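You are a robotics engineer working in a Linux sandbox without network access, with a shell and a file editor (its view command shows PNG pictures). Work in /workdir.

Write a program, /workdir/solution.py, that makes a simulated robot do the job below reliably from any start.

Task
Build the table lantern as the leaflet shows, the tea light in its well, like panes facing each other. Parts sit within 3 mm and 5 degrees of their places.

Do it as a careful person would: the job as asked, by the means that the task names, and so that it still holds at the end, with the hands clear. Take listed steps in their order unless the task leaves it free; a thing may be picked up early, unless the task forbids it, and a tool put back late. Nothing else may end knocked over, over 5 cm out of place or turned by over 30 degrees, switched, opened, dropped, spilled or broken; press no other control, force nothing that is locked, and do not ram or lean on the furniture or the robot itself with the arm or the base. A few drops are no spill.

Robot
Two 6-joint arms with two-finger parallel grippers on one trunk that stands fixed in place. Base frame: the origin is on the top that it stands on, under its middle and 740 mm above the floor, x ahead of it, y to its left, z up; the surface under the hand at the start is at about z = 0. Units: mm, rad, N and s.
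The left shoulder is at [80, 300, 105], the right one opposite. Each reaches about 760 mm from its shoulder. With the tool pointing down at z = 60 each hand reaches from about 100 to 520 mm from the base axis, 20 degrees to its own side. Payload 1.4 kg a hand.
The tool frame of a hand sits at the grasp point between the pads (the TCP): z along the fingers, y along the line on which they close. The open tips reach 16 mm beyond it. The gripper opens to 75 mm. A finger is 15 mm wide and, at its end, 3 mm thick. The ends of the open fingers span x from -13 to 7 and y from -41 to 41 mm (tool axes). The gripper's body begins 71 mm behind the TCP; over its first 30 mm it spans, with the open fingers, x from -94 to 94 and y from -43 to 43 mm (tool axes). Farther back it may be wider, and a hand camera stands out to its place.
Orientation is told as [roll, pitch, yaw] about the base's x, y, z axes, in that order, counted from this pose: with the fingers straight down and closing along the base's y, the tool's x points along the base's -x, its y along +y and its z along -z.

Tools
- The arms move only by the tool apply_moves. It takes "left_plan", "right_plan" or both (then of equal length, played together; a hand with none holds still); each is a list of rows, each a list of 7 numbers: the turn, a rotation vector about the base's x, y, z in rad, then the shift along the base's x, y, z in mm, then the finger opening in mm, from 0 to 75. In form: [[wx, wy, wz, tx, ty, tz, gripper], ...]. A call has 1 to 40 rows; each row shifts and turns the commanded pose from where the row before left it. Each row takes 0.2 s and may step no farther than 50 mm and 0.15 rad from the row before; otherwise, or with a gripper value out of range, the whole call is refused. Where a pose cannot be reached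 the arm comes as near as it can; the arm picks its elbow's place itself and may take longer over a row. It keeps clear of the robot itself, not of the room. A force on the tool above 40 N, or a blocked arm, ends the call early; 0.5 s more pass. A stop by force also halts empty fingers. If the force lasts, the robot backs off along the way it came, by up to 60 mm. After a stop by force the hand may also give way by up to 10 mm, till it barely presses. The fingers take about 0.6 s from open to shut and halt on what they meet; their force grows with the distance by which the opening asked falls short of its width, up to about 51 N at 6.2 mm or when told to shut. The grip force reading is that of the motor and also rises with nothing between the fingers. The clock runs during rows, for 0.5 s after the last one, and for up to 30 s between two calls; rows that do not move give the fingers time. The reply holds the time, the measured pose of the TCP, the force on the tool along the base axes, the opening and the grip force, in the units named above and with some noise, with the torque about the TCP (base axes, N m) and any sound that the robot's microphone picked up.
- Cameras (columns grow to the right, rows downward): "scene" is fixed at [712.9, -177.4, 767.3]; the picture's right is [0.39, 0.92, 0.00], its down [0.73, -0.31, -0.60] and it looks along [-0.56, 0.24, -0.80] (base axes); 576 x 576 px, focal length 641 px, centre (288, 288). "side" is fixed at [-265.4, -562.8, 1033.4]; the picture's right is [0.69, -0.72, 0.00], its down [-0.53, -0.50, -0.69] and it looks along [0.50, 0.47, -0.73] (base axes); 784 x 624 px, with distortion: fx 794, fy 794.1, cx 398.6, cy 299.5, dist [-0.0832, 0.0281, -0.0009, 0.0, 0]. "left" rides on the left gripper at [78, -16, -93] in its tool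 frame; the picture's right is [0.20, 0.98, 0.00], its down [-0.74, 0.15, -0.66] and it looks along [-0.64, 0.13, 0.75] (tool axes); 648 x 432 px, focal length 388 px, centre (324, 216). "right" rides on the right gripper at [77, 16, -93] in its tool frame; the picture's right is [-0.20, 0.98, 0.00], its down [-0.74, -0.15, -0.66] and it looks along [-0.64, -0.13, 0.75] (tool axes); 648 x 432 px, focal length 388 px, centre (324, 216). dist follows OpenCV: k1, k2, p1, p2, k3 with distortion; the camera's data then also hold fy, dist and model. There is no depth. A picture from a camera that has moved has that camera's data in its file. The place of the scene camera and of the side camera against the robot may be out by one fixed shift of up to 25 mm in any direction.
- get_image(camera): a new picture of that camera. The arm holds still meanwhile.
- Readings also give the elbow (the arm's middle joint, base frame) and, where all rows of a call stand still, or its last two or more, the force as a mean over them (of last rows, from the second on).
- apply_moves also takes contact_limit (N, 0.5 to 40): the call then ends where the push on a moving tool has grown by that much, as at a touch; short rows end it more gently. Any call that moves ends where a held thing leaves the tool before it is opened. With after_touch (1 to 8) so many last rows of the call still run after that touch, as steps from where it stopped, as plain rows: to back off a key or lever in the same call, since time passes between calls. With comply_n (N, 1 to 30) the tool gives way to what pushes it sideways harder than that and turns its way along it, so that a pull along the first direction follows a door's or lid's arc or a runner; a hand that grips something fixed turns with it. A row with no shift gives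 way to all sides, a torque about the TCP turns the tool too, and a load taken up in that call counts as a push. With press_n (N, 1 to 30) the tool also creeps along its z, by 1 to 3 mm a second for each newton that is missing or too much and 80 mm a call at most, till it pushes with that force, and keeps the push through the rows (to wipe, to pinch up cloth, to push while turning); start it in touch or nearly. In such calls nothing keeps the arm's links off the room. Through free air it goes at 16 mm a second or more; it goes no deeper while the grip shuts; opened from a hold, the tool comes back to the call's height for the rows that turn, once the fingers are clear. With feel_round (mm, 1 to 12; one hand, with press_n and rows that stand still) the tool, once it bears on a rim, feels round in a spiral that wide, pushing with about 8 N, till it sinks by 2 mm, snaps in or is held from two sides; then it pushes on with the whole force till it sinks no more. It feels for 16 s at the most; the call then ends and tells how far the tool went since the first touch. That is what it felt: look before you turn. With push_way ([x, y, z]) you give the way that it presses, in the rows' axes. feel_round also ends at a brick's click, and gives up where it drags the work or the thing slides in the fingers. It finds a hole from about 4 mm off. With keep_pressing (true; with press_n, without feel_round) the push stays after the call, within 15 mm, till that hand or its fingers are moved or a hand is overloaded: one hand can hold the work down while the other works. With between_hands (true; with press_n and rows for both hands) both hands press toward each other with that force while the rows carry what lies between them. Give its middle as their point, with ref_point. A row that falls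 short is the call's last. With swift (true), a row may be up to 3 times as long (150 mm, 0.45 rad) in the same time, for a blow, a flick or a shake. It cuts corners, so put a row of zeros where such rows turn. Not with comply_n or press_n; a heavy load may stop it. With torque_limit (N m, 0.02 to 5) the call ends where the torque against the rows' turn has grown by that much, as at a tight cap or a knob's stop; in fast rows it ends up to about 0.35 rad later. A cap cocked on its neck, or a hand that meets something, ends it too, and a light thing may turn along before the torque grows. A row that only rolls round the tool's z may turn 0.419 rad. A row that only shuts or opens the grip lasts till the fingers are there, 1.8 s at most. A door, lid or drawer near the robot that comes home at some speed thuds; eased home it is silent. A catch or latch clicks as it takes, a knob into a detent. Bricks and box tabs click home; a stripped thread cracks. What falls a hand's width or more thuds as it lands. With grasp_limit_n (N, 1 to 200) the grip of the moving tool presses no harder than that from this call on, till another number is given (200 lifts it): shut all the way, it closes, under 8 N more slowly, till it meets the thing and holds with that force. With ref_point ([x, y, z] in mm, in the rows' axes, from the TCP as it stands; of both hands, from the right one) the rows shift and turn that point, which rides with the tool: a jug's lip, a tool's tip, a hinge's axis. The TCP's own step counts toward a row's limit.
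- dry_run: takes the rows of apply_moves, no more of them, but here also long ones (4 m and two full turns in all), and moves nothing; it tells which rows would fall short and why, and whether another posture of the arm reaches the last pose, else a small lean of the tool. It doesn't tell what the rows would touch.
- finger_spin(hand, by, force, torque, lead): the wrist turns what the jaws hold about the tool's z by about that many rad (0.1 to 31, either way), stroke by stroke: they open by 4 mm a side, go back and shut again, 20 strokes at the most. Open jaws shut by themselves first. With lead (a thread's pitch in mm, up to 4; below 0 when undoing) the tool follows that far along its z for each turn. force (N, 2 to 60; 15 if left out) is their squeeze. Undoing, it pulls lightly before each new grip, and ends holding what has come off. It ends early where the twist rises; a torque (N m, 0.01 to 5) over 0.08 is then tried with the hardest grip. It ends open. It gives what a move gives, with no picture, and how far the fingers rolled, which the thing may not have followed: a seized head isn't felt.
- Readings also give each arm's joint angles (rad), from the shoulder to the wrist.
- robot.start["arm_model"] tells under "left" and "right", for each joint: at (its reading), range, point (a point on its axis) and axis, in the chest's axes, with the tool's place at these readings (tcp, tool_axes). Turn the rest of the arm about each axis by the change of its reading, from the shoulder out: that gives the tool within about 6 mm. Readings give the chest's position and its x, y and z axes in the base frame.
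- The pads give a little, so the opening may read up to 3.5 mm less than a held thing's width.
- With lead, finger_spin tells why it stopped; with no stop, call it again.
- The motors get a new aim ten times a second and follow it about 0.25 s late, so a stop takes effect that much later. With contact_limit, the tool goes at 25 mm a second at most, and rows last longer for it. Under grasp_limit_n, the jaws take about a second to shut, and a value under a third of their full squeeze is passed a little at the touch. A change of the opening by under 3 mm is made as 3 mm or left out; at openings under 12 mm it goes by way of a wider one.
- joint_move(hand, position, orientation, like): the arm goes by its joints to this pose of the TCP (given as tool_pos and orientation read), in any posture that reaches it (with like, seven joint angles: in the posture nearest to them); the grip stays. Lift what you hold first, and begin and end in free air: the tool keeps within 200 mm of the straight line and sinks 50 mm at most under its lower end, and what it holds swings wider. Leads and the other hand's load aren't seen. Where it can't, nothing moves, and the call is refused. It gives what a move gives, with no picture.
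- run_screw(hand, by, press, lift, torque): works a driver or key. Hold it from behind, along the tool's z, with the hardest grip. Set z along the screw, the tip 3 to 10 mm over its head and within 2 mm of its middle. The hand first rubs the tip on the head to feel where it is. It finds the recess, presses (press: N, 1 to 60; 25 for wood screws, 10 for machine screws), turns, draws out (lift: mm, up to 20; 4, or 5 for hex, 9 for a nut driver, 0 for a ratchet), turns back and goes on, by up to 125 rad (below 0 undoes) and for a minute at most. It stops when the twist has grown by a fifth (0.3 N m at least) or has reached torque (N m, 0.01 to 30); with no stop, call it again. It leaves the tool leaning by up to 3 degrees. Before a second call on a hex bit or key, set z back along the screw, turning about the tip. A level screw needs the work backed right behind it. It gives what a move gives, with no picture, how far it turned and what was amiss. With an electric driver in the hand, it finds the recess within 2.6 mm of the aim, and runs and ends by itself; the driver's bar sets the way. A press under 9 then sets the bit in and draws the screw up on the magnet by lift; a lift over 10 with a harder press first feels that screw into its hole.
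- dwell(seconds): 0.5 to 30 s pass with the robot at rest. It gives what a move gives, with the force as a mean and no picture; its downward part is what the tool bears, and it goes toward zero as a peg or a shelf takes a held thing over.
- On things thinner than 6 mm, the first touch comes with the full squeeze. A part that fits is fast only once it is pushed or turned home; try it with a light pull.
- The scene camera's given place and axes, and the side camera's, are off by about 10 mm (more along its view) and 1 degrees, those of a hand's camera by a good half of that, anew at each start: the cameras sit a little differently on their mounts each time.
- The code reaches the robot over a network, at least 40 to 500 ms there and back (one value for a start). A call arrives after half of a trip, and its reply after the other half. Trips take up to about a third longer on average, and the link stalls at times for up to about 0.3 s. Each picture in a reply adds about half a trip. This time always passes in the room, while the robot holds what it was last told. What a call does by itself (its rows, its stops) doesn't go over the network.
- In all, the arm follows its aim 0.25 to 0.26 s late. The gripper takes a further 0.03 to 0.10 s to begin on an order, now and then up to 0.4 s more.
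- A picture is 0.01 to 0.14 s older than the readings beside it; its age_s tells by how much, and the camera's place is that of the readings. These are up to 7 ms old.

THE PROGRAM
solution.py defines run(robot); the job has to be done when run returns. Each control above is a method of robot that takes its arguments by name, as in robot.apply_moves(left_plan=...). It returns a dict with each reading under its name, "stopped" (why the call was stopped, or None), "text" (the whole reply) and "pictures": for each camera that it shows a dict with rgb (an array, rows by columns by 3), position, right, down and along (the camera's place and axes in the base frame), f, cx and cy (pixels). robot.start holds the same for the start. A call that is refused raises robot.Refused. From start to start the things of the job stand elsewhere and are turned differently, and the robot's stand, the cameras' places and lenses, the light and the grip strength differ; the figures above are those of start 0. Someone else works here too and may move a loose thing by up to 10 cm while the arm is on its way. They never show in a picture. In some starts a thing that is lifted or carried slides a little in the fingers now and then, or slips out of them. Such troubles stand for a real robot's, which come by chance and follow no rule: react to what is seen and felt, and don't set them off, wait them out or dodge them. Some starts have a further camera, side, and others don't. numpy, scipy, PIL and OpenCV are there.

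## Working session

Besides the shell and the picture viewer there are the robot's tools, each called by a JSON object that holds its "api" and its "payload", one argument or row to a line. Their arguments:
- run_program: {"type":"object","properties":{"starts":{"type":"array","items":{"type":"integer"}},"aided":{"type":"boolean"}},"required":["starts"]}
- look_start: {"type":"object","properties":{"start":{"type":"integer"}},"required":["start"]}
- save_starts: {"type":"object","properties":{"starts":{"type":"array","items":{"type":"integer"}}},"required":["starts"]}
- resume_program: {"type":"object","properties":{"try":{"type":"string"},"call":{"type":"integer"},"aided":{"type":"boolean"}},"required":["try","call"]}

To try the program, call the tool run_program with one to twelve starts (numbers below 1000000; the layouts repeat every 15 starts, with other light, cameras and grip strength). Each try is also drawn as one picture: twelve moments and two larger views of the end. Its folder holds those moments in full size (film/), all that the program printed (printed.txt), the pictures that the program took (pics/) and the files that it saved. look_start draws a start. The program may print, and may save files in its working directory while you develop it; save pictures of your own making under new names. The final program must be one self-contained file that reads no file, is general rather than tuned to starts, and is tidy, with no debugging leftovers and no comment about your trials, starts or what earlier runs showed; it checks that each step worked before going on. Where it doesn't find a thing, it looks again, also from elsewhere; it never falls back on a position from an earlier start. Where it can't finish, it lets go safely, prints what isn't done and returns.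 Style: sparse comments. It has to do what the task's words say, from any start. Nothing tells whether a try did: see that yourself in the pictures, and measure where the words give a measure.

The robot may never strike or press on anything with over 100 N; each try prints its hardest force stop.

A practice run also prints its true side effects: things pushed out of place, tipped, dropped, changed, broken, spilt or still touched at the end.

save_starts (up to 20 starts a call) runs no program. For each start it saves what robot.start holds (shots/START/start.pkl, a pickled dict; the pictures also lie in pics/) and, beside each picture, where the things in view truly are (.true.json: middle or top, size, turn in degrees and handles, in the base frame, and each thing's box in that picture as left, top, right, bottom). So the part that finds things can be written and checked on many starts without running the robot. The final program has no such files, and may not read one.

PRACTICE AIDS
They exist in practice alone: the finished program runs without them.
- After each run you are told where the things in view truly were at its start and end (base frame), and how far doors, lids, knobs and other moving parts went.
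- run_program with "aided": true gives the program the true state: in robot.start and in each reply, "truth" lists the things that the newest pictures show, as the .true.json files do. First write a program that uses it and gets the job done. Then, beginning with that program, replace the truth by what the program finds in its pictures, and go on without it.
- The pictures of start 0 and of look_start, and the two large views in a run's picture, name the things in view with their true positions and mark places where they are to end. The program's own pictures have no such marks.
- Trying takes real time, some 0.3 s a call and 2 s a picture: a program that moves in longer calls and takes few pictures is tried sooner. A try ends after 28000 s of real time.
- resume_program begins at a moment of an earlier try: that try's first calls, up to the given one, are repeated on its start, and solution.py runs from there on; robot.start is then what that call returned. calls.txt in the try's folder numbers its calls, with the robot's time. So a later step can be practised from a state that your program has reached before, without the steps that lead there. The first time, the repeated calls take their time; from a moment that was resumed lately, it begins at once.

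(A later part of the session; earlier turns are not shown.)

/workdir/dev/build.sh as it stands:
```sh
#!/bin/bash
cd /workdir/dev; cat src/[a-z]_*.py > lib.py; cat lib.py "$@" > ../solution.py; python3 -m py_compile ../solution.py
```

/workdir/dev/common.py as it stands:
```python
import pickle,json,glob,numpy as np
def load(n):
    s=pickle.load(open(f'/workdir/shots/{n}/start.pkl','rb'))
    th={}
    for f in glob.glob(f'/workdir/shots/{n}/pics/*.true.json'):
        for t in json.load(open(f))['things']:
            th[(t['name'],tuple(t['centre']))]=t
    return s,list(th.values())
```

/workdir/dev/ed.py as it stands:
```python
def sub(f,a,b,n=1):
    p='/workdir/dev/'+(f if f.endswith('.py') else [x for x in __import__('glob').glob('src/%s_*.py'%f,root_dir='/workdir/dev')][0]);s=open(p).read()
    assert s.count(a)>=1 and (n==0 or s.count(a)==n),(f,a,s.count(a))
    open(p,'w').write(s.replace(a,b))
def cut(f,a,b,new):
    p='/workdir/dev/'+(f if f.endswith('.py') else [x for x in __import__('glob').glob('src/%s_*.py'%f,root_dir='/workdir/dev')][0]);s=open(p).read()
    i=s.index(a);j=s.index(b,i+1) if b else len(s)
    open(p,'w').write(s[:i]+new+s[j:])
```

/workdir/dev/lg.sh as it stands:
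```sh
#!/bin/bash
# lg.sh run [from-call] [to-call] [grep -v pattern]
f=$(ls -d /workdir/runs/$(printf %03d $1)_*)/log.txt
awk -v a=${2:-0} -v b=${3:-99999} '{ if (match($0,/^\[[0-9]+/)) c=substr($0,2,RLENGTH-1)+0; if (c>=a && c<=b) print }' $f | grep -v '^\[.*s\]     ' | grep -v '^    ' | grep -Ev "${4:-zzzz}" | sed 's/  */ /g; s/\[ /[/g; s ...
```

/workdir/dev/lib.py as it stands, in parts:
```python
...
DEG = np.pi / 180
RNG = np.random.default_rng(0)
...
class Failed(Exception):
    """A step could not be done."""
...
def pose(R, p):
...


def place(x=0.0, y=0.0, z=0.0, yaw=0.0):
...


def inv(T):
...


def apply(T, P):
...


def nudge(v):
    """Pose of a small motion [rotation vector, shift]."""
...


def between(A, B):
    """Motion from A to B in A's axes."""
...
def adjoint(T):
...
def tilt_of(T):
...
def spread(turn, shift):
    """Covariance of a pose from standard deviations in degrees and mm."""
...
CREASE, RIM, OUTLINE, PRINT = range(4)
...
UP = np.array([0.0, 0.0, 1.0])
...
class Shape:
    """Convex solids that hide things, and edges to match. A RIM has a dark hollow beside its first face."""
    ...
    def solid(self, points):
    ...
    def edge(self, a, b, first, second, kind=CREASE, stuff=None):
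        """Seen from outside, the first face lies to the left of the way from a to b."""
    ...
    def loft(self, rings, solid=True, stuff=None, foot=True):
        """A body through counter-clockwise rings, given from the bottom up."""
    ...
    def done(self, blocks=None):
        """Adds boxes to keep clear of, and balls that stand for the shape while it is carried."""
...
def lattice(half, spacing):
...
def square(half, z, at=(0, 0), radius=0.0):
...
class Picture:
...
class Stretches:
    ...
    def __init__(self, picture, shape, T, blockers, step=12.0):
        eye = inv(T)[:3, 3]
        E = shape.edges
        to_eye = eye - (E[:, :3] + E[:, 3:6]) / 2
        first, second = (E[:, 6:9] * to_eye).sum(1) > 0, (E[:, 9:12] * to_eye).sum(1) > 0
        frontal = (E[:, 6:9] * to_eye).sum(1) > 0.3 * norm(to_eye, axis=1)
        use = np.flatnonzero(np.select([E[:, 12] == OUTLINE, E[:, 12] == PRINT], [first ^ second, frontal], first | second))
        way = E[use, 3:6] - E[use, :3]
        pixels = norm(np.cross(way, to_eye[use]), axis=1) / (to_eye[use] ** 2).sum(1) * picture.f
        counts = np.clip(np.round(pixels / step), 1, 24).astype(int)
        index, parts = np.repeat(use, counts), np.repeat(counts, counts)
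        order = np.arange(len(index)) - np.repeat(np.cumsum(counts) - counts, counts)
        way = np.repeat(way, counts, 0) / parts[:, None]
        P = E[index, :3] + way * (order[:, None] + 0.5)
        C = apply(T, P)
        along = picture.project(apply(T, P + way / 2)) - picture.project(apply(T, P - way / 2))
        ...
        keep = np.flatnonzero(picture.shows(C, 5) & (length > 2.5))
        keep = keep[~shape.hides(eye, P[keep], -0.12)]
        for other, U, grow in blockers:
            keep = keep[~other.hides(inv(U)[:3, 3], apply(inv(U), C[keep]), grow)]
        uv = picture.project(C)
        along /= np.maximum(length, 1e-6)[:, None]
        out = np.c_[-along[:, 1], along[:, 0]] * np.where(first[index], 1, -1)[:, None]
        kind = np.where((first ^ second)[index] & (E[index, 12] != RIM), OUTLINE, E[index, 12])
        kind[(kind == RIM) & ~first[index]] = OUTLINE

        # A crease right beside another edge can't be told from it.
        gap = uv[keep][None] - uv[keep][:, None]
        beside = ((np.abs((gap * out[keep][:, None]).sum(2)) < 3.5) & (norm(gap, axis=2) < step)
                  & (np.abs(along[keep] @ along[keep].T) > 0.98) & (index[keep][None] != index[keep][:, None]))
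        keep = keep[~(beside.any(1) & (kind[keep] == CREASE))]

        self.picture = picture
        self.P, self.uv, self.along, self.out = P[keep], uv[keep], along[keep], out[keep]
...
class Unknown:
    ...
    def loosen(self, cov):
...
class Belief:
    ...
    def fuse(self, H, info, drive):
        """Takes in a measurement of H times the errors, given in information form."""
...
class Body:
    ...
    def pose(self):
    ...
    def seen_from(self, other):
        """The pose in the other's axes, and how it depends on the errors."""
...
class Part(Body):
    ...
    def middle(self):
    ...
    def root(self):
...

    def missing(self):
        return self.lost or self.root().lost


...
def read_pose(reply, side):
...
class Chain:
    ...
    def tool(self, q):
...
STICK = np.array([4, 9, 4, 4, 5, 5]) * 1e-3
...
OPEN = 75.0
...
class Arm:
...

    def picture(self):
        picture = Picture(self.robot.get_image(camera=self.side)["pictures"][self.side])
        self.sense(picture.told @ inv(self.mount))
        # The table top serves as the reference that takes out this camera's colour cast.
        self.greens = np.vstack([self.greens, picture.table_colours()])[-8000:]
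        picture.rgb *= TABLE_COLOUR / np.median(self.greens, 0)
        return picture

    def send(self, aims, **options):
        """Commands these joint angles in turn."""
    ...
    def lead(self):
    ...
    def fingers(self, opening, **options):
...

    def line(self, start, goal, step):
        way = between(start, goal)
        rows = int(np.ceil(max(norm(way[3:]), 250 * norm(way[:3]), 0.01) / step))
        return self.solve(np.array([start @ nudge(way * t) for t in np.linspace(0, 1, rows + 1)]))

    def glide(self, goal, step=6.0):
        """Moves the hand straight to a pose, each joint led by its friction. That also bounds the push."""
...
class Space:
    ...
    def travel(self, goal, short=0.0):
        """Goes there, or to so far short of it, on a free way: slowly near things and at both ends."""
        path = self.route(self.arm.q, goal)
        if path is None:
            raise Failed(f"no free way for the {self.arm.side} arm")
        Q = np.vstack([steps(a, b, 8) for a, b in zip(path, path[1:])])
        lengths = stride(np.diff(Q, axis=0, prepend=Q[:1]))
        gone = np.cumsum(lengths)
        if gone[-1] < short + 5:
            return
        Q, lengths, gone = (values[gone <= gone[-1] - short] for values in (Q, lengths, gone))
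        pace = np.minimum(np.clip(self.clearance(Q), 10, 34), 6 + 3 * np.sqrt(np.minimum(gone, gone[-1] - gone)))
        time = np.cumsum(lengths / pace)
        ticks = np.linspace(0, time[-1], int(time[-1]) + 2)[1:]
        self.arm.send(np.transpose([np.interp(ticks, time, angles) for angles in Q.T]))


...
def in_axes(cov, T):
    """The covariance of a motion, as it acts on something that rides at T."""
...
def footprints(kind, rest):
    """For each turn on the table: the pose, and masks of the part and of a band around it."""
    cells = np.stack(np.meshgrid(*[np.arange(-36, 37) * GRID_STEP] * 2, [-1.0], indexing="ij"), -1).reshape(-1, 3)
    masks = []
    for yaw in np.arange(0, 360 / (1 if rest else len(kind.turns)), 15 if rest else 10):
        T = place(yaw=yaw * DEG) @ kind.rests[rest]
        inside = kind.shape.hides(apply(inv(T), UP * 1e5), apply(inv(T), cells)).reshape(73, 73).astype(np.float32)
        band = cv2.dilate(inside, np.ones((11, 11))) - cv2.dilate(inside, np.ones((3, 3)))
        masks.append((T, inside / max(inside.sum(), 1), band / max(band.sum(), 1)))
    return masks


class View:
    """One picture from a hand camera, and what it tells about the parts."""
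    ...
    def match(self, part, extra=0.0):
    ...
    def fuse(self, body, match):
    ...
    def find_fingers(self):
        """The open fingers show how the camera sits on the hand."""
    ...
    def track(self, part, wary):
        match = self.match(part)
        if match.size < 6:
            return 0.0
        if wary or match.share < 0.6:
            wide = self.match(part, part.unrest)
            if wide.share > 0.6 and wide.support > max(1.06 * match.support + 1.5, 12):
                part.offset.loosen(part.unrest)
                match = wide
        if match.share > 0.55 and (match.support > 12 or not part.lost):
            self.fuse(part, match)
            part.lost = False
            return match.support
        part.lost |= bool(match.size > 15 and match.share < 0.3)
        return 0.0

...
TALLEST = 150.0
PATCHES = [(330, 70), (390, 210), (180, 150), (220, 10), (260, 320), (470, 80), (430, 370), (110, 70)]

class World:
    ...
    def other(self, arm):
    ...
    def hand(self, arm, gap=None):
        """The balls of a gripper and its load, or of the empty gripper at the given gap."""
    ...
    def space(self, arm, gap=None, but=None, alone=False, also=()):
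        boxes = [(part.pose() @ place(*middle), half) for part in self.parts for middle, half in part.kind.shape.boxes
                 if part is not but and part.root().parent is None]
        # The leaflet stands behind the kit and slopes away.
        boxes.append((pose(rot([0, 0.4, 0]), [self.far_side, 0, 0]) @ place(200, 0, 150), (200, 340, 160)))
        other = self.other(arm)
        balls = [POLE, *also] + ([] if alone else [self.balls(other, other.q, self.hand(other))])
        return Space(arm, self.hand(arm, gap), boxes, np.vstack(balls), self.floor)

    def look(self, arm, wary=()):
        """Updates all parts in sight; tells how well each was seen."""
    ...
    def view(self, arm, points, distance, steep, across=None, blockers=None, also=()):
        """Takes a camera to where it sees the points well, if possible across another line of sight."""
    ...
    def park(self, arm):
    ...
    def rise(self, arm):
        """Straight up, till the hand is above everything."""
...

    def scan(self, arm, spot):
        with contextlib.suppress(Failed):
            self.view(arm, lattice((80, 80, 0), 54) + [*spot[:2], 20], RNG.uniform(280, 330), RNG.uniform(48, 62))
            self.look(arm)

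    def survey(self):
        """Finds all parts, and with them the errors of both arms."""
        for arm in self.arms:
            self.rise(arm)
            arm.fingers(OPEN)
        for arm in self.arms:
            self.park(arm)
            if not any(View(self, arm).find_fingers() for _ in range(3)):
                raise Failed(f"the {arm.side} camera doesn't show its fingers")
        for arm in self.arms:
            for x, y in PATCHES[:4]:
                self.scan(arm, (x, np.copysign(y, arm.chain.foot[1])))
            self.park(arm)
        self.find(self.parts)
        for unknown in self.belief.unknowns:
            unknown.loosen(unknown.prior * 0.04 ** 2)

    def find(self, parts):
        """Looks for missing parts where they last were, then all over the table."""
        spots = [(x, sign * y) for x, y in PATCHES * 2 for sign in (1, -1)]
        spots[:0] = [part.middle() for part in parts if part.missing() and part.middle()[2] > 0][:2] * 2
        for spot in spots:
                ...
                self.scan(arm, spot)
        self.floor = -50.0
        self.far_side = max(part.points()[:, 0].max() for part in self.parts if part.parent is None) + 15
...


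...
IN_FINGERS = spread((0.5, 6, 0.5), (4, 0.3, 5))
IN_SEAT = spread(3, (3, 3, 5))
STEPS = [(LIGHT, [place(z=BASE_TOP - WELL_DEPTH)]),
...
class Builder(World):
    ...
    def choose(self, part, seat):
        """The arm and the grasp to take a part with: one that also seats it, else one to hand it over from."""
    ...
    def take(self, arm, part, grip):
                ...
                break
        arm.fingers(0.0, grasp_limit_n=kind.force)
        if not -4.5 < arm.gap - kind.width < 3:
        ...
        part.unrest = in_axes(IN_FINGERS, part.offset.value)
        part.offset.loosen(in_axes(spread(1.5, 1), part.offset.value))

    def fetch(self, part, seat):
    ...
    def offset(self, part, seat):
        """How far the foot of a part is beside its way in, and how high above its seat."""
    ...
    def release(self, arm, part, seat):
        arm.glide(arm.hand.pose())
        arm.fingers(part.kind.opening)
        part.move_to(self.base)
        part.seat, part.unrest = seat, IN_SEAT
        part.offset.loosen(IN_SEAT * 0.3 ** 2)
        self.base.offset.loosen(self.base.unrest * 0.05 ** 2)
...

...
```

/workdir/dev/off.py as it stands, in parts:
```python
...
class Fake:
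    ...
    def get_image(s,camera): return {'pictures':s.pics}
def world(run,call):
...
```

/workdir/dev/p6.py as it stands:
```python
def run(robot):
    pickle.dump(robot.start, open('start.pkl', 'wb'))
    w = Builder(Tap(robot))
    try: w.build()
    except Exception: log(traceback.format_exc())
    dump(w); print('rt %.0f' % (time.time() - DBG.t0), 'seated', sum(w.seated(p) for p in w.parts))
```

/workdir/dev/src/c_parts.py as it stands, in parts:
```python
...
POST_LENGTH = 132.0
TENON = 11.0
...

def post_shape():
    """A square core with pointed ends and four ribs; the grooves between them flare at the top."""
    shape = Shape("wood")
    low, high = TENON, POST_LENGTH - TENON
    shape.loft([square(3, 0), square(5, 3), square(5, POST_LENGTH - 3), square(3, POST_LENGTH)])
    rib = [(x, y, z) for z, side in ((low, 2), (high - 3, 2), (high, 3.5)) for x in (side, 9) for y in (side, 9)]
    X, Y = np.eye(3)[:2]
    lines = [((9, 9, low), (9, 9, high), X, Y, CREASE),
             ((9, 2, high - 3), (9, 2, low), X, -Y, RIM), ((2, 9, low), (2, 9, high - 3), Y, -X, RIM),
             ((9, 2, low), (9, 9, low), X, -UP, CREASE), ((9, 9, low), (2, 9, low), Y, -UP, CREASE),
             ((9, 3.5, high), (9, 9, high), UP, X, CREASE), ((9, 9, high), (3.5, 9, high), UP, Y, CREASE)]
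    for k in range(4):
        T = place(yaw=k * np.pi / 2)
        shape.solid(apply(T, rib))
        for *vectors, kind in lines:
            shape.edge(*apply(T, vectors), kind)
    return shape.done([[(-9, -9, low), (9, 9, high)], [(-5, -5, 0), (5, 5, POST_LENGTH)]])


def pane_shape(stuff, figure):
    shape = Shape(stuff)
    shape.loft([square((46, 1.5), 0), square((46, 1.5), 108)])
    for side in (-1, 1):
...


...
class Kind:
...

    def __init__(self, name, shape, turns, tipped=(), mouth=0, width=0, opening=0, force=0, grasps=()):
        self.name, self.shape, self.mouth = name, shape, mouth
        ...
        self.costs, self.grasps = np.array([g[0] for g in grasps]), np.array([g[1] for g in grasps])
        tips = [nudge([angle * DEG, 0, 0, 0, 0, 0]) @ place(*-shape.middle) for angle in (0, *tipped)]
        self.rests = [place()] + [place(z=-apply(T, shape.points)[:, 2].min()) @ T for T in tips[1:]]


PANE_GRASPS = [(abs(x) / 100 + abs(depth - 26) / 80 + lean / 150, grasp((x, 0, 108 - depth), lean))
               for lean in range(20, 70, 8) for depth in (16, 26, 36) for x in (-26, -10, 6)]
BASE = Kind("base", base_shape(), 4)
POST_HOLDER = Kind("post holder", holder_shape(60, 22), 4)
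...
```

```bash
cd /workdir/dev; tail -12 ../runs/012_start3/log.txt | head -6; ./lg.sh 12 0 40 travel | cut -c1-250
```

```text
[251 334s]     pane holder [ 378.6 -184.3   13.1] yaw -1.4 tilt 0.1  
[251 334s]     tea light [318.7  22.9  34.7] yaw 103.7 tilt 0.1  
[251 334s]     post [418.9 179.6  66. ] yaw 7.4 tilt 0.0  
[251 334s]     post [373.9 -27.7  75.2] yaw -86.9 tilt 0.4  
[251 334s]     post [268.5 -32.4 105. ] yaw 2.4 tilt 0.3  
[251 334s]     post [419.3 179.8  76.6] yaw 7.7 tilt 0.1  
[1 2s] glide left z 194.6 err [-2.6 1.7 -0.4] [0.1 0.3 0.3] lead [-5 0 -9 -2 5 2] F [-1.4, -1.1, -3.5] gap 75.0
[2 3s] glide right z 192.0 err [0.2 -0.1 -3 ] [0.2 0.5 0.1] lead [2 -12 -6 -2 2 3] F [-2.1, 0.7, -4.1] gap 75.0
[8 13s] look left base 0.90/81; !top fr 0.28/62; !post h 0.15/13; !tea li 0.18/12; !post 0.16/15; !heart 0.06/16; !heart 0.02/8 LOST: top frame roof post holder pane holder tea light
[10 19s] look left base 0.83/41; post h 0.88/34; pane h 0.88/18; tea li 0.92/14; !roof 0.01/19; !post 0.14/28; !post 0.23/25; !post 0.36/8; !post 0.14/14 LOST: top frame roof
[10 19s] FAILED in view the left camera can't get a view
[12 24s] look left base 0.90/68; post h 0.90/12; pane h 0.91/22; tea li 0.88/21; post 0.64/14; heart 0.82/17; star p 0.61/13 LOST: top frame roof
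[15 34s] look right base 0.93/63; post h 0.84/16; pane h 0.94/39; post 0.80/21; post 0.83/27; star p 0.78/7; heart 0.68/21; star p 0.68/21 LOST: top frame roof
[17 40s] look right base 0.90/42; post h 0.87/15; pane h 0.87/39; post 0.63/9; post 0.61/13; heart 0.82/51; star p 0.72/43; heart 0.85/32; star p 0.70/21; !top fr 0.00/35; !roof 0.00/16 LOST: top frame roof
[17 40s] FAILED in view the right camera can't get a view
[19 45s] look right base 0.92/67; post h 0.85/13; pane h 0.95/23; tea li 0.86/21; post 0.80/6; heart 0.93/8 LOST: top frame roof
[23 55s] look left base 0.94/80; post h 0.93/26; pane h 0.92/19; star p 0.55/12; heart 0.67/18; star p 0.64/32; !post 0.54/44; !post 0.39/38 LOST: top frame roof
[26 62s] look right base 0.95/65; post h 0.87/15; pane h 0.96/37; post 0.76/12; post 0.83/37; post 0.84/36; star p 0.87/13; heart 0.75/20; star p 0.59/21 LOST: top frame roof
[29 71s] look left post h 0.92/36; post 0.77/51; post 0.75/49; post 0.69/45; !post 0.52/45 LOST: top frame roof
[32 80s] look right base 0.86/38; post h 0.80/17; pane h 0.84/36; post 0.62/17; post 0.64/22; post 0.58/29; heart 0.84/51; star p 0.76/26; heart 0.83/22; star p 0.71/14; !top fr 0.00/42; !roof 0.00/18 LOST: top frame roof
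[33 87s] FAILED in view the left camera can't get a view
[34 88s] FAILED in view the right camera can't get a view
[37 94s] look left base 0.90/67; post h 0.90/13; pane h 0.91/21; tea li 0.89/21; post 0.57/18; heart 0.79/15; star p 0.83/10; !star p 0.54/9 LOST: top frame roof
[40 105s] look right base 0.93/74; post h 0.84/10; tea li 0.80/19; post 0.74/31; post 0.78/22; post 0.87/42; top fr 0.88/67; roof 0.81/49 
[40 105s] CHOOSE tea light right pad [0 0 13] lean 10 seat [0 0 16] rt 0.1
```

```bash
cd /workdir/dev; cat > t1.py <<'E'
exec(open('off.py').read())
for c in (87,119,120,124,132,136,147,148,151,152,158,161):
    w=world(12,c);a=w.eye;q=a.q.copy();l=a.lead();T=a.chain.tool(q);a.picture();print(c,a.side,(l*1e3).round(),((a.q-q)*1e3).round(1),(a.chain.tool(a.q)-T)[:3,3].round(1))
E
python3 t1.py; sed -n 133,136p ../runs/012_start3/calls.txt | cut -c1-300
```

```text
87 left [ 2.  9.  2. -4.  6.  6.] [ 1.8 -0.3 -0.5  0.8  0.8  1.9] [0.  0.5 0.2]
119 right [ -2.  12.  13. -15.  15.  -6.] [0. 0. 0. 0. 0. 0.] [0. 0. 0.]
120 left [-1.  7.  4. -5. -1.  1.] [-0.1 -1.5  1.  -0.1  0.2 -0.1] [-0.2  0.1  0.4]
124 left [  3. -14. -10.   9.   8.   9.] [ 1.1 -0.1 -1.9  2.1  1.6  1.6] [0.1 0.2 0.5]
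132 left [ -0.   1.  15. -12.  -4.   4.] [-0.9 -2.   1.1 -0.5 -1.2  1.6] [-0.2  0.1  0.3]
136 left [-2.  0. -4.  4. -2.  2.] [-0.8 -2.5  1.4 -0.7 -1.9  0.9] [-0.2  0.2  0.4]
147 right [-15.   7.  16. -23.  -9. -13.] [-0.2 -0.1  0.1 -0.1  0.4 -0.1] [ 0.1 -0.1 -0. ]
148 left [ -3. -19.  15. -11. -12.   9.] [-1.4 -3.1  4.1 -2.4 -2.3  0.5] [-0.3  0.3  0.1]
151 right [-15.   7.  16. -23.  -9. -13.] [0. 0. 0. 0. 0. 0.] [0. 0. 0.]
152 left [ -0. -18.   9.  -6.   4.  11.] [-0.7 -0.5 -0.5  1.2 -0.4  1.4] [-0.2  0.1  0.3]
158 left [  2.   3.  23. -25.  13.  -3.] [-1.  -0.4 -0.9  1.6 -1.  -0.1] [-0.3  0.   0.4]
161 left [-1. -1. -4. -2.  9.  2.] [-1.4 -2.   1.7 -0.6 -2.4  0.6] [-0.2  0.2  0.3]
133 235.9 s apply_moves
134 238.0 s apply_moves
135 240.0 s apply_moves
136 240.1 s get_image
```

```bash
cd /workdir/dev; python3 - <<'E'
from ed import *
cut('c','def post_shape','def pane_shape','''def post_shape():
    """A square core with pointed ends and four ribs; the grooves between them flare at both ends."""
    shape = Shape("wood")
    low, high, groove = TENON, POST_LENGTH - TENON, 1.82
    shape.loft([square(3, 0), square(5, 3), square(5, POST_LENGTH - 3), square(3, POST_LENGTH)])
    levels = (low, 3.5), (low + 3, groove), (high - 3, groove), (high, 3.5)
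    rib = [(x, y, z) for z, side in levels for x in (side, 9) for y in (side, 9)]
    X, Y = np.eye(3)[:2]
    lines = [((9, 9, low), (9, 9, high), X, Y, CREASE),
             ((9, groove, high - 3), (9, groove, low + 3), X, -Y, RIM),
             ((groove, 9, low + 3), (groove, 9, high - 3), Y, -X, RIM),
             ((9, 3.5, low), (9, 9, low), X, -UP, CREASE), ((9, 9, low), (3.5, 9, low), Y, -UP, CREASE),
             ((9, 3.5, high), (9, 9, high), UP, X, CREASE), ((9, 9, high), (3.5, 9, high), UP, Y, CREASE)]
    for k in range(4):
        T = place(yaw=k * np.pi / 2)
        shape.solid(apply(T, rib))
        for *vectors, kind in lines:
            shape.edge(*apply(T, vectors), kind)
    return shape.done([[(-9, -9, low), (9, 9, high)], [(-5, -5, 0), (5, 5, POST_LENGTH)]])


''')
sub('d','''        use = np.flatnonzero(np.select([E[:, 12] == OUTLINE, E[:, 12] == PRINT], [first ^ second, frontal], first | second))
''','''        use = np.flatnonzero(np.choose(E[:, 12].astype(int), [first | second, frontal, first ^ second, frontal]))
''')
sub('d',"        kind[(kind == RIM) & ~first[index]] = OUTLINE\n","")
sub('c','turns, tipped=(),','turns, rests=(0,),')
cut('c','        tips = [nudge','\n\nPANE_GRASPS','''        tipped = [nudge([angle * DEG, 0, 0, 0, 0, 0]) @ place(*-shape.middle) for angle in rests]
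        self.rests = [place(z=-apply(T, shape.points)[:, 2].min()) @ T if tilt_of(T) else place() for T in tipped]
''')
sub('c',', (), ',', (0,), ',3)
sub('h',"    for yaw in np.arange(0, 360 / (1 if rest else len(kind.turns)), 15 if rest else 10):","    for yaw in np.arange(0, 360 / (1 if tilt_of(kind.rests[rest]) else len(kind.turns)), 10):")
sub('f','''    def picture(self):
        picture = Picture(self.robot.get_image(camera=self.side)["pictures"][self.side])
''','''    def picture(self):
        picture = Picture(self.robot.get_image(camera=self.side)["pictures"][self.side])
        if len(self.greens) == 1:
            self.mount = inv(read_pose(self.robot.dwell(seconds=0.5), self.side)) @ picture.told
''')
sub('f','''    def line(self''','''    def relax(self):
        """Takes the lead out of the command, so that the hand neither pushes nor creeps."""
        self.send([self.q + np.clip(self.lead(), -STICK, STICK) / 4])

    def line(self''')
sub('j','''        arm.fingers(0.0, grasp''','''        arm.relax()
        arm.fingers(0.0, grasp''')
sub('j','''        arm.glide(arm.hand.pose())
''','''        arm.relax()
''')
sub('j','''        part.offset.loosen(in_axes(spread(1.5, 1), part.offset.value))
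''','''        part.offset.loosen(in_axes(spread((3, 1.5, 3), (1, 2, 1)), part.offset.value))
        # The pads square and centre the part between them.
        held, H = part.seen_from(arm.hand)
        self.belief.fuse(adjoint(held) @ H, PADS_KNOW, -PADS_KNOW @ between(place(), held @ grip))
''')
sub('j','IN_SEAT = ','PADS_KNOW = np.linalg.inv(spread((0.5, 90, 0.5), (100, 0.3, 100)))\nIN_SEAT = ')
cut('i','    def scan(self','    def find(self','''    def scan(self, arm, spot):
        with contextlib.suppress(Failed):
            self.park(self.other(arm))
        with contextlib.suppress(Failed):
            self.view(arm, lattice((80, 80, 0), 54) + [*spot[:2], 20], RNG.uniform(280, 330), RNG.uniform(48, 62))
            self.look(arm)

    def survey(self):
        """Finds all parts, and with them the errors of both arms."""
        for arm in self.arms:
            self.rise(arm)
            arm.fingers(OPEN)
            self.park(arm)
        for arm in self.arms:
            if not any(View(self, arm).find_fingers() for _ in range(3)):
                raise Failed(f"the {arm.side} camera doesn't show its fingers")
            for x, y in PATCHES[:4]:
                self.scan(arm, (x, y * np.sign(arm.chain.foot[1])))
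        self.find(self.parts)
        for unknown in self.belief.unknowns:
            unknown.loosen(unknown.prior * 0.04 ** 2)

''')
cut('i','        spots = [(x, sign','        self.floor = -50','''        last = [part.middle() for part in parts if part.missing() and part.middle()[2] > 0][:2]
        tour = [(arm, spot) for spot in last for arm in self.arms]
        tour += [(arm, (x, y * np.sign(arm.chain.foot[1]))) for arm in self.arms * 2 for x, y in PATCHES]
        for arm, spot in tour:
            if any(part.missing() for part in parts):
                self.floor = TALLEST
                self.scan(arm, spot)
''')
sub('i','PATCHES = [(330, 70), (390, 210), (180, 150), (220, 10), (260, 320), (470, 80), (430, 370), (110, 70)]',
 'PATCHES = [(400, 210), (330, 40), (200, -20), (170, -160), (470, 80), (430, 370), (260, -320), (90, -100)]')
sub('g','short + 5','short + 12')
E
./build.sh debug.py p6.py
```

```text
(no output)
```

{"api": "run_program", "payload": {
  "starts": [3],
  "aided": true
}}

```text
start 3: the program ran to its end; ended at 269 s after 198 calls; force stops 0; side effects: none; picture: runs/013_start3/film.png
truly, at the start (base frame, mm): lantern base middle [329.0, 26.0, 10.0], turned -87.0 degrees; grooved post middle [356.0, 239.0, 77.0], turned -82.0 degrees; grooved post middle [365.0, 175.0, 77.0], turned -82.0 degrees; grooved post middle [428.0, 184.0, 77.0], turned -82.0 degrees; grooved post middle [419.0, 248.0, 77.0], turned -82.0 degrees; star pane middle [391.0, -113.0, 64.0], turned -1.0 degrees; heart pane middle [390.0, -158.0, 64.0], turned -1.0 degrees; star pane middle [389.0, -203.0, 64.0], turned -1.0 degrees; heart pane middle [388.0, -248.0, 64.0], turned -1.0 degrees; battery tea light middle [161.0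, 7.0, 19.0], turned -81.0 degrees; top frame middle [158.0, 144.0, 8.0], turned -99.0 degrees; lantern roof middle [103.0, -115.0, 28.0], turned -98.0 degrees; pane holder middle [390.0, -180.0, 12.0], turned -91.0 degrees; post holder middle [392.0, 212.0, 11.0], turned -82.0 degrees; leaflet middle [610.0, 102.0, 133.0], turned -92.0 degrees
truly, at the end (base frame, mm): lantern base middle [329.0, 26.0, 10.0], turned -87.0 degrees; grooved post middle [383.0, -23.0, 75.0], turned -177.0 degrees; grooved post middle [280.0, -29.0, 75.0], turned -177.0 degrees; grooved post middle [428.0, 184.0, 77.0], turned -82.0 degrees; grooved post middle [378.0, 81.0, 75.0], turned -87.0 degrees; star pane middle [391.0, -113.0, 64.0], turned -1.0 degrees; heart pane middle [390.0, -158.0, 64.0], turned -1.0 degrees; star pane middle [389.0, -203.0, 64.0], turned -1.0 degrees; heart pane middle [388.0, -248.0, 64.0], turned -1.0 degrees; battery tea light middle [328.0, 26.0, 34.0], turned -139.0 degrees; top frame middle [158.0, 144.0, 8.0], turned -99.0 degrees; lantern roof middle [103.0, -115.0, 28.0], turned -98.0 degrees; pane holder middle [390.0, -180.0, 12.0], turned -91.0 degrees; post holder middle [392.0, 212.0, 11.0], turned -82.0 degrees; leaflet middle [610.0, 102.0, 133.0], turned -92.0 degrees
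rt 236 seated 3
```

```bash
cd /workdir/dev; ./lg.sh 13 | grep -E 'CHOOSE|INSERT|DELIV|chi|FAIL'; W=190 ./lg.sh 13 190 200 'travel' | sed 's/ F .*//'; d=../runs/013_start3/ov; python3 mont.py 3 0.5 $(ls $d/*.jpg | tail -3)
```

```text
[25 51s] CHOOSE tea light left pad [0 0 13] lean 10 seat [0 0 16] rt 0.1
[63 99s] INSERTED [0.8 0 ]
[68 104s] DELIVERED tea light [0.8 0.2] [0.12 0.13 0.19 -0.58 -0.57 0.1 ]
[68 104s] CHOOSE post left pad [0 0 88] lean 25 seat [52 -52 9] rt 0.1
[111 161s] INSERTED [0.5 -0.5]
[116 166s] DELIVERED post [0.4 0.1] [-0.11 -0.05 -0.07 -0.25 -0.44 0.01]
[116 166s] CHOOSE post left pad [0 0 88] lean 25 seat [-52 -52 9] rt 0.1
[154 217s] INSERTED [0.5 -0.3]
[159 222s] DELIVERED post [0.4 0.3] [-0.03 -0.07 0.3 -0.26 0.15 0.06]
[159 222s] CHOOSE post left pad [0 0 88] lean 25 seat [52 52 9] rt 0.1
[193 263s] INSERTED [0.7 -0.2]
[198 269s] DELIVERED post [2 5] [-0.88 0.26 -4.91 0.58 0.57 0.8 ]
[190 263s] glide left z 105.2 err [-0.3 0.1 1.8] [0 0 -0] lead [0 8 15 -17 -4 2]
[191 263s] glide left z 105.0 err [-0.3 0.1 1.6] [-0 0 0.1] lead [0 9 15 -17 -2 3]
[192 263s] look right top fr 0.88/25; post h 0.89/19; base 0.86/43; post 0.71/31; tea li 0.59/11; post 0.77/92; post 0.65/48; post 0.83/15; star p 0.70/10 
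[193 263s] look left base 0.94/19; post h 0.94/34; post 0.80/73; post 0.87/78; post 0.82/98 
[193 263s] hold: pad [-0.3 0.1 88.3] up in tool [-25 0.3]
[193 263s] INSERTED [0.7 -0.2]
[195 266s] fingers left 42 -> 42.4 0.1 moved [0 0 0]
[196 269s] glide left z 145.4 err [-1.9 1.1 -3.8] [0.3 0.4 -0.1] lead [-2 -4 -18 7 -3 -3]
[197 269s] look left base 0.93/14; post h 0.93/33; pane h 0.90/7; post 0.81/83; post 0.80/80; post 0.78/66 
[198 269s] look right top fr 0.89/25; base 0.86/45; post h 0.89/19; tea li 0.59/11; post 0.77/92; post 0.64/48; post 0.74/29; star p 0.66/10; post 0.78/43 
[198 269s] DELIVERED post [2 5] [-0.88 0.26 -4.91 0.58 0.57 0.8 ]
[198 269s] Traceback (most recent call last):
 File "solution.py", line 1636, in run
 File "solution.py", line 1539, in build
 File "solution.py", line 1530, in fill
<run_path>.Failed: the post isn't seated
```

View /workdir/dev/v.png

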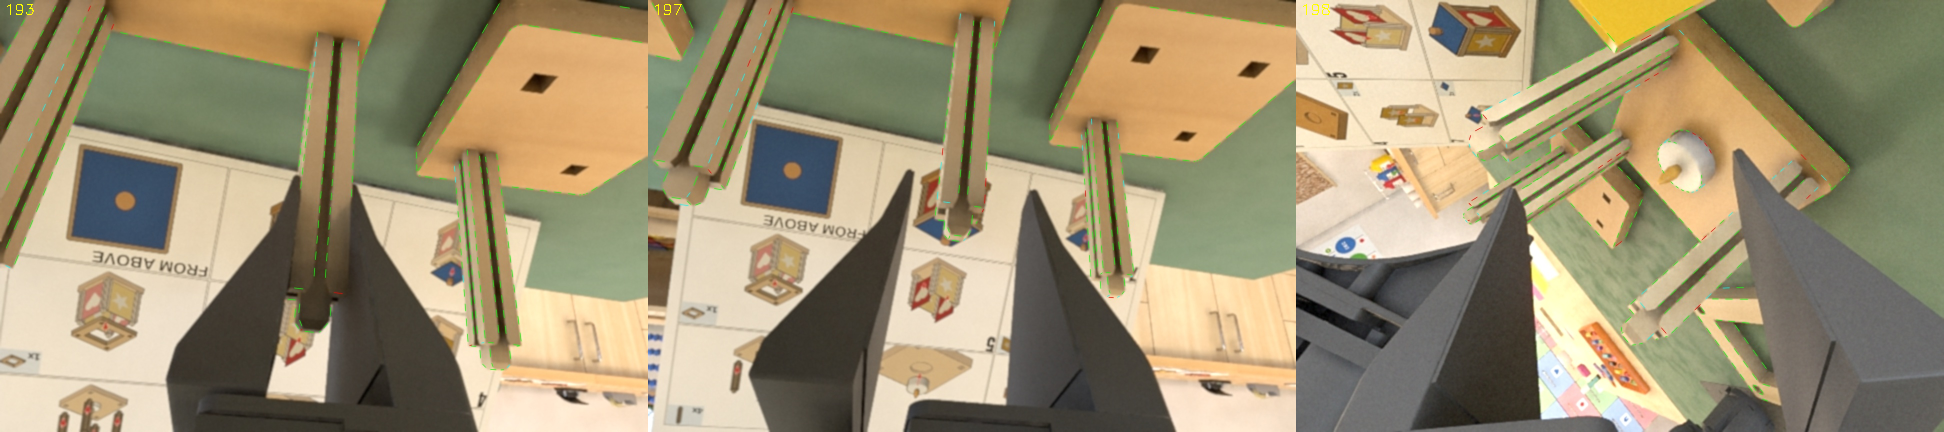

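```bash
cd /workdir/dev; python3 - <<'E'
from ed import *
sub('h',"max(1.06 * match.support + 1.5, 12)","max(match.support * (1.05 if part.held() else 1.2) + 1.5, 12)")
sub('e',"    def missing(self):","    def held(self):\n        return self.root().parent is not None\n\n    def missing(self):")
sub('i',"part.root().parent is None]","not part.held()]")
sub('j',"IN_SEAT = spread(3, (3, 3, 5))","IN_SEAT = spread((2.5, 2.5, 1.5), (3, 3, 4))")
sub('j',"IN_SEAT * 0.3 ** 2","IN_SEAT * 0.2 ** 2")
E
./build.sh debug.py p6.py
```

```text
(no output)
```

{"api": "run_program", "payload": {
  "starts": [3],
  "aided": true
}}

```text
start 3: the program ran to its end; ended at 484 s after 392 calls; force stops 0; side effects: lantern pane is still touched; picture: runs/014_start3/film.png
truly, at the start (base frame, mm): lantern base middle [329.0, 26.0, 10.0], turned -87.0 degrees; grooved post middle [356.0, 239.0, 77.0], turned -82.0 degrees; grooved post middle [365.0, 175.0, 77.0], turned -82.0 degrees; grooved post middle [428.0, 184.0, 77.0], turned -82.0 degrees; grooved post middle [419.0, 248.0, 77.0], turned -82.0 degrees; star pane middle [391.0, -113.0, 64.0], turned -1.0 degrees; heart pane middle [390.0, -158.0, 64.0], turned -1.0 degrees; star pane middle [389.0, -203.0, 64.0], turned -1.0 degrees; heart pane middle [388.0, -248.0, 64.0], turned -1.0 degrees; battery tea light middle [161.0, 7.0, 19.0], turned -81.0 degrees; top frame middle [158.0, 144.0, 8.0], turned -99.0 degrees; lantern roof middle [103.0, -115.0, 28.0], turned -98.0 degrees; pane holder middle [390.0, -180.0, 12.0], turned -91.0 degrees; post holder middle [392.0, 212.0, 11.0], turned -82.0 degrees; leaflet middle [610.0, 102.0, 133.0], turned -92.0 degrees
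truly, at the end (base frame, mm): lantern base middle [330.0, 27.0, 10.0], turned -86.0 degrees; grooved post middle [385.0, -21.0, 75.0], turned -176.0 degrees; grooved post middle [282.0, -28.0, 75.0], turned -176.0 degrees; grooved post middle [274.0, 75.0, 75.0], turned -85.0 degrees; grooved post middle [378.0, 83.0, 75.0], turned -86.0 degrees; star pane middle [391.0, -113.0, 64.0], turned -1.0 degrees; heart pane middle [390.0, -158.0, 64.0], turned -1.0 degrees; star pane middle [324.0, 82.0, 216.0], turned 5.0 degrees; heart pane middle [388.0, -248.0, 64.0], turned -1.0 degrees; battery tea light middle [329.0, 27.0, 34.0], turned -143.0 degrees; top frame middle [158.0, 144.0, 8.0], turned -99.0 degrees; lantern roof middle [103.0, -115.0, 28.0], turned -98.0 degrees; post holder middle [392.0, 212.0, 11.0], turned -82.0 degrees; leaflet middle [610.0, 102.0, 133.0], turned -92.0 degrees; pane holder middle [390.0, -180.0, 12.0], turned -91.0 degrees
rt 481 seated 3
```

```bash
cd /workdir/dev; ./lg.sh 14 160 | grep -E 'CHOOSE|INSERT|DELIV|chi|FAIL' | head -12;  ./lg.sh 14 240 | grep glide | awk '{printf "%s:%s ", substr($1,2), $6}'; echo; ./lg.sh 14 240 300 | grep -E 'hold|fingers'; ls ../runs/014_start3/ov | tail -60 | tr '\n' ' '
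```

```text
[193 267s] INSERTED [0.4 -0.2]
[198 272s] DELIVERED post [0.1 0.5] [-0.04 0.1 -0.52 -0.09 -0.13 0.1 ]
[198 272s] CHOOSE post left pad [0 0 88] lean 25 seat [-52 52 9] rt 0.1
[238 322s] INSERTED [0.3 -0.3]
[243 327s] DELIVERED post [0.5 0.1] [-0.05 0.07 -0.06 0.4 -0.01 -0.24]
[243 327s] CHOOSE star pane right pad [-26 0 92] lean 52 seat [0 52 20] rt 0.1
[319 423s] look left roof 0.63/32; pane h 0.77/14; star p 0.66/73; tea li 0.89/7; post 0.64/34; post 0.67/30; post 0.63/40 chi40 [0.3 0.5 -0.4 0.9 0.1 -0.2]; star p 0.65/19; !post 0.41/7 
[333 435s] look left roof 0.63/32; pane h 0.78/14; star p 0.74/75; tea li 0.89/7; post 0.60/36; post 0.79/29; post 0.71/43 chi95 [-0.5 -1.1 -0.3 -0.6 -0.7 0.2]; star p 0.64/21; !post 0.36/9 
[378 472s] look left roof 0.62/32; pane h 0.78/14; star p 0.71/77; tea li 0.90/7; post 0.59/36; post 0.81/33; post 0.70/44 chi106 [0.2 -1.5 -0.4 -0.2 0.8 -0.6]; star p 0.66/21; !post 0.44/12 
[382 474s] look left roof 0.62/32; pane h 0.78/14; star p 0.71/77; tea li 0.89/7; post 0.59/36; post 0.79/38; post 0.75/44 chi22 [0.3 -0.7 0.1 -0 0.5 -0.5]; star p 0.65/21; !post 0.36/11 
[392 484s] FAILED in insert the star pane doesn't go in
[392 484s] FAILED in deliver the star pane doesn't go in
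241:144.6 249:117.3 251:104.7 252:107.0 253:107.0 254:105.0 255:106.3 258:134.4 271:238.0 274:241.3 275:238.2 276:230.6 277:220.0 278:200.9 279:183.8 280:165.5 281:143.7 282:129.7 283:128.7 284:128.3 287:232.4 290:234.7 291:240.5 294:243.4 295:239.5 296:230.7 297:226.6 298:226.1 299:225.8 302:234.5 305:240.8 306:243.3 309:242.7 310:243.4 311:243.0 312:240.1 313:236.5 314:234.1 315:228.6 316:226.8 317:226.5 318:226.1 321:239.1 324:242.5 325:232.1 326:227.8 327:226.5 328:225.9 329:225.7 332:235.4 335:242.7 336:239.1 337:234.1 338:231.0 339:228.8 340:226.4 341:225.9 342:225.3 345:235.9 348:240.8 349:236.3 350:233.4 351:230.5 352:227.8 353:226.7 354:226.3 355:226.1 358:238.4 361:240.9 362:240.6 365:239.5 366:239.9 367:241.0 368:242.9 369:238.4 370:233.8 371:227.6 372:226.8 373:225.9 374:226.4 377:239.5 380:240.9 381:240.4 384:233.7 385:231.8 386:228.8 387:226.4 388:226.1 389:226.0 392:258.1 
[240 324s] fingers left 42 -> 42.4 0.0 moved [-0.2 0.6 -0.4]
[244 329s] fingers right 26 -> 26.6 0.0 moved [-0.2 -0.2 -0.1]
[257 347s] fingers right 0.0 -> 2.2 37.1 moved [-0.1 -0.1 0 ]
[259 349s] hold: pad [-28 0.1 91.9] up in tool [-52 -0]
[267 367s] fingers left 75.0 -> 75.0 0.0 moved [-0.1 0.3 0.2]
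[273 376s] hold: pad [-27.3 0.1 91.8] up in tool [-52.2 -0.1]
[286 392s] hold: pad [-27.1 0.1 91.9] up in tool [-52 -0.1]
[289 399s] hold: pad [-26.9 0.1 91.8] up in tool [-52.1 -0.1]
[293 402s] hold: pad [-26.9 0.1 92.1] up in tool [-52.5 -0.2]
221.jpg 222.jpg 224.jpg 225.jpg 228.jpg 229.jpg 237.jpg 238.jpg 242.jpg 243.jpg 246.jpg 248.jpg 250.jpg 259.jpg 262.jpg 263.jpg 265.jpg 266.jpg 269.jpg 270.jpg 272.jpg 273.jpg 285.jpg 286.jpg 288.jpg 289.jpg 292.jpg 293.jpg 300.jpg 301.jpg 303.jpg 304.jpg 307.jpg 308.jpg 319.jpg 320.jpg 322.jpg 323.jpg 330.jpg 331.jpg 333.jpg 334.jpg 343.jpg 344.jpg 346.jpg 347.jpg 356.jpg 357.jpg 359.jpg 360.jpg 363.jpg 364.jpg 375.jpg 376.jpg 378.jpg 379.jpg 382.jpg 383.jpg 390.jpg 391.jpg 
```

```bash
cd /workdir/dev && ls -la . src && wc -l src/*.py && cat build.sh p6.py lg.sh
```

```text
.:
total 7836
drwxr-xr-x 3 agent agent    4096 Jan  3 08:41 .
drwxr-xr-x 8 agent agent    4096 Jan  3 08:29 ..
-rwxr-xr-x 1 agent agent     129 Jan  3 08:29 build.sh
-rw-r--r-- 1 agent agent     312 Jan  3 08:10 common.py
-rw-r--r-- 1 agent agent    6618 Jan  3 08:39 debug.py
-rw-r--r-- 1 agent agent    1213 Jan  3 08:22 dv.py
-rw-r--r-- 1 agent agent     538 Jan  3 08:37 ed.py
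-rw-r--r-- 1 agent agent    3868 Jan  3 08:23 fing.pkl
-rw-r--r-- 1 agent agent    2932 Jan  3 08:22 fing.py
-rw-r--r-- 1 agent agent    1807 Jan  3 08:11 kin.py
-rwxr-xr-x 1 agent agent     379 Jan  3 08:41 lg.sh
-rw-r--r-- 1 agent agent   72660 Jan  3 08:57 lib.py
-rw-r--r-- 1 agent agent 4044200 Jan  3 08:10 m0.png
-rw-r--r-- 1 agent agent   23923 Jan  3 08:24 m1.pkl
-rw-r--r-- 1 agent agent 2594987 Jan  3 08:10 m1.png
-rw-r--r-- 1 agent agent     922 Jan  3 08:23 m1.py
-rw-r--r-- 1 agent agent    2962 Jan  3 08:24 m2.py
-rw-r--r-- 1 agent agent    2750 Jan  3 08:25 m3.py
-rw-r--r-- 1 agent agent    3205 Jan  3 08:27 m4.py
-rw-r--r-- 1 agent agent    2694 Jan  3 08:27 m5.py
-rw-r--r-- 1 agent agent     969 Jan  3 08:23 meas.py
-rw-r--r-- 1 agent agent     652 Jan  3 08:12 mont.py
-rw-r--r-- 1 agent agent    1570 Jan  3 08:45 off.py
-rw-r--r-- 1 agent agent     987 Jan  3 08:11 p1.py
-rw-r--r-- 1 agent agent    1945 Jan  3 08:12 p2.py
-rw-r--r-- 1 agent agent    2434 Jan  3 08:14 p3.py
-rw-r--r-- 1 agent agent    2909 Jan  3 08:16 p4.py
-rw-r--r-- 1 agent agent     686 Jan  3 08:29 p5.py
-rw-r--r-- 1 agent agent     267 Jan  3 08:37 p6.py
-rw-r--r-- 1 agent agent    2935 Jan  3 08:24 parts0.py
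-rw-r--r-- 1 agent agent    1906 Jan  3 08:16 plan0.py
-rw-r--r-- 1 agent agent    1440 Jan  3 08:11 probe_lib.py
drwxr-xr-x 2 agent agent    4096 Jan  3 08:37 src
-rw-r--r-- 1 agent agent     259 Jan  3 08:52 t1.py
-rw-r--r-- 1 agent agent    1300 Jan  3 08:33 t2.py
-rw-r--r-- 1 agent agent    2272 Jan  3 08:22 tri.py
-rw-r--r-- 1 agent agent 1144420 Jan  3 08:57 v.png

src:
total 100
drwxr-xr-x 2 agent agent  4096 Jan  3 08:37 .
drwxr-xr-x 3 agent agent  4096 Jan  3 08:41 ..
-rw-r--r-- 1 agent agent  2171 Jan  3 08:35 a_geom.py
-rw-r--r-- 1 agent agent  4364 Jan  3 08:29 b_shape.py
-rw-r--r-- 1 agent agent  8620 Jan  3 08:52 c_parts.py
-rw-r--r-- 1 agent agent 10611 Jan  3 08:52 d_match.py
-rw-r--r-- 1 agent agent  3392 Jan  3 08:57 e_belief.py
-rw-r--r-- 1 agent agent 10716 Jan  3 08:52 f_arm.py
-rw-r--r-- 1 agent agent  4520 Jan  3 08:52 g_space.py
-rw-r--r-- 1 agent agent  7702 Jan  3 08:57 h_view.py
-rw-r--r-- 1 agent agent  7070 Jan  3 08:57 i_world.py
-rw-r--r-- 1 agent agent 13494 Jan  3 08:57 j_build.py
   93 src/a_geom.py
   92 src/b_shape.py
  201 src/c_parts.py
  200 src/d_match.py
   98 src/e_belief.py
  216 src/f_arm.py
   89 src/g_space.py
  157 src/h_view.py
  133 src/i_world.py
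  267 src/j_build.py
 1546 total
#!/bin/bash
cd /workdir/dev; cat src/[a-z]_*.py > lib.py; cat lib.py "$@" > ../solution.py; python3 -m py_compile ../solution.py
def run(robot):
    pickle.dump(robot.start, open('start.pkl', 'wb'))
    w = Builder(Tap(robot))
    try: w.build()
    except Exception: log(traceback.format_exc())
    dump(w); print('rt %.0f' % (time.time() - DBG.t0), 'seated', sum(w.seated(p) for p in w.parts))
#!/bin/bash
# lg.sh run [from-call] [to-call] [grep -v pattern]
f=$(ls -d /workdir/runs/$(printf %03d $1)_*)/log.txt
awk -v a=${2:-0} -v b=${3:-99999} '{ if (match($0,/^\[[0-9]+/)) c=substr($0,2,RLENGTH-1)+0; if (c>=a && c<=b) print }' $f | grep -v '^\[.*s\]     ' | grep -v '^    ' | grep -Ev "${4:-zzzz}" | sed 's/  */ /g; s/\[ /[/g; s/\. / /g; s/\.\]/]/g' | cut -c1-${W:-230}
```

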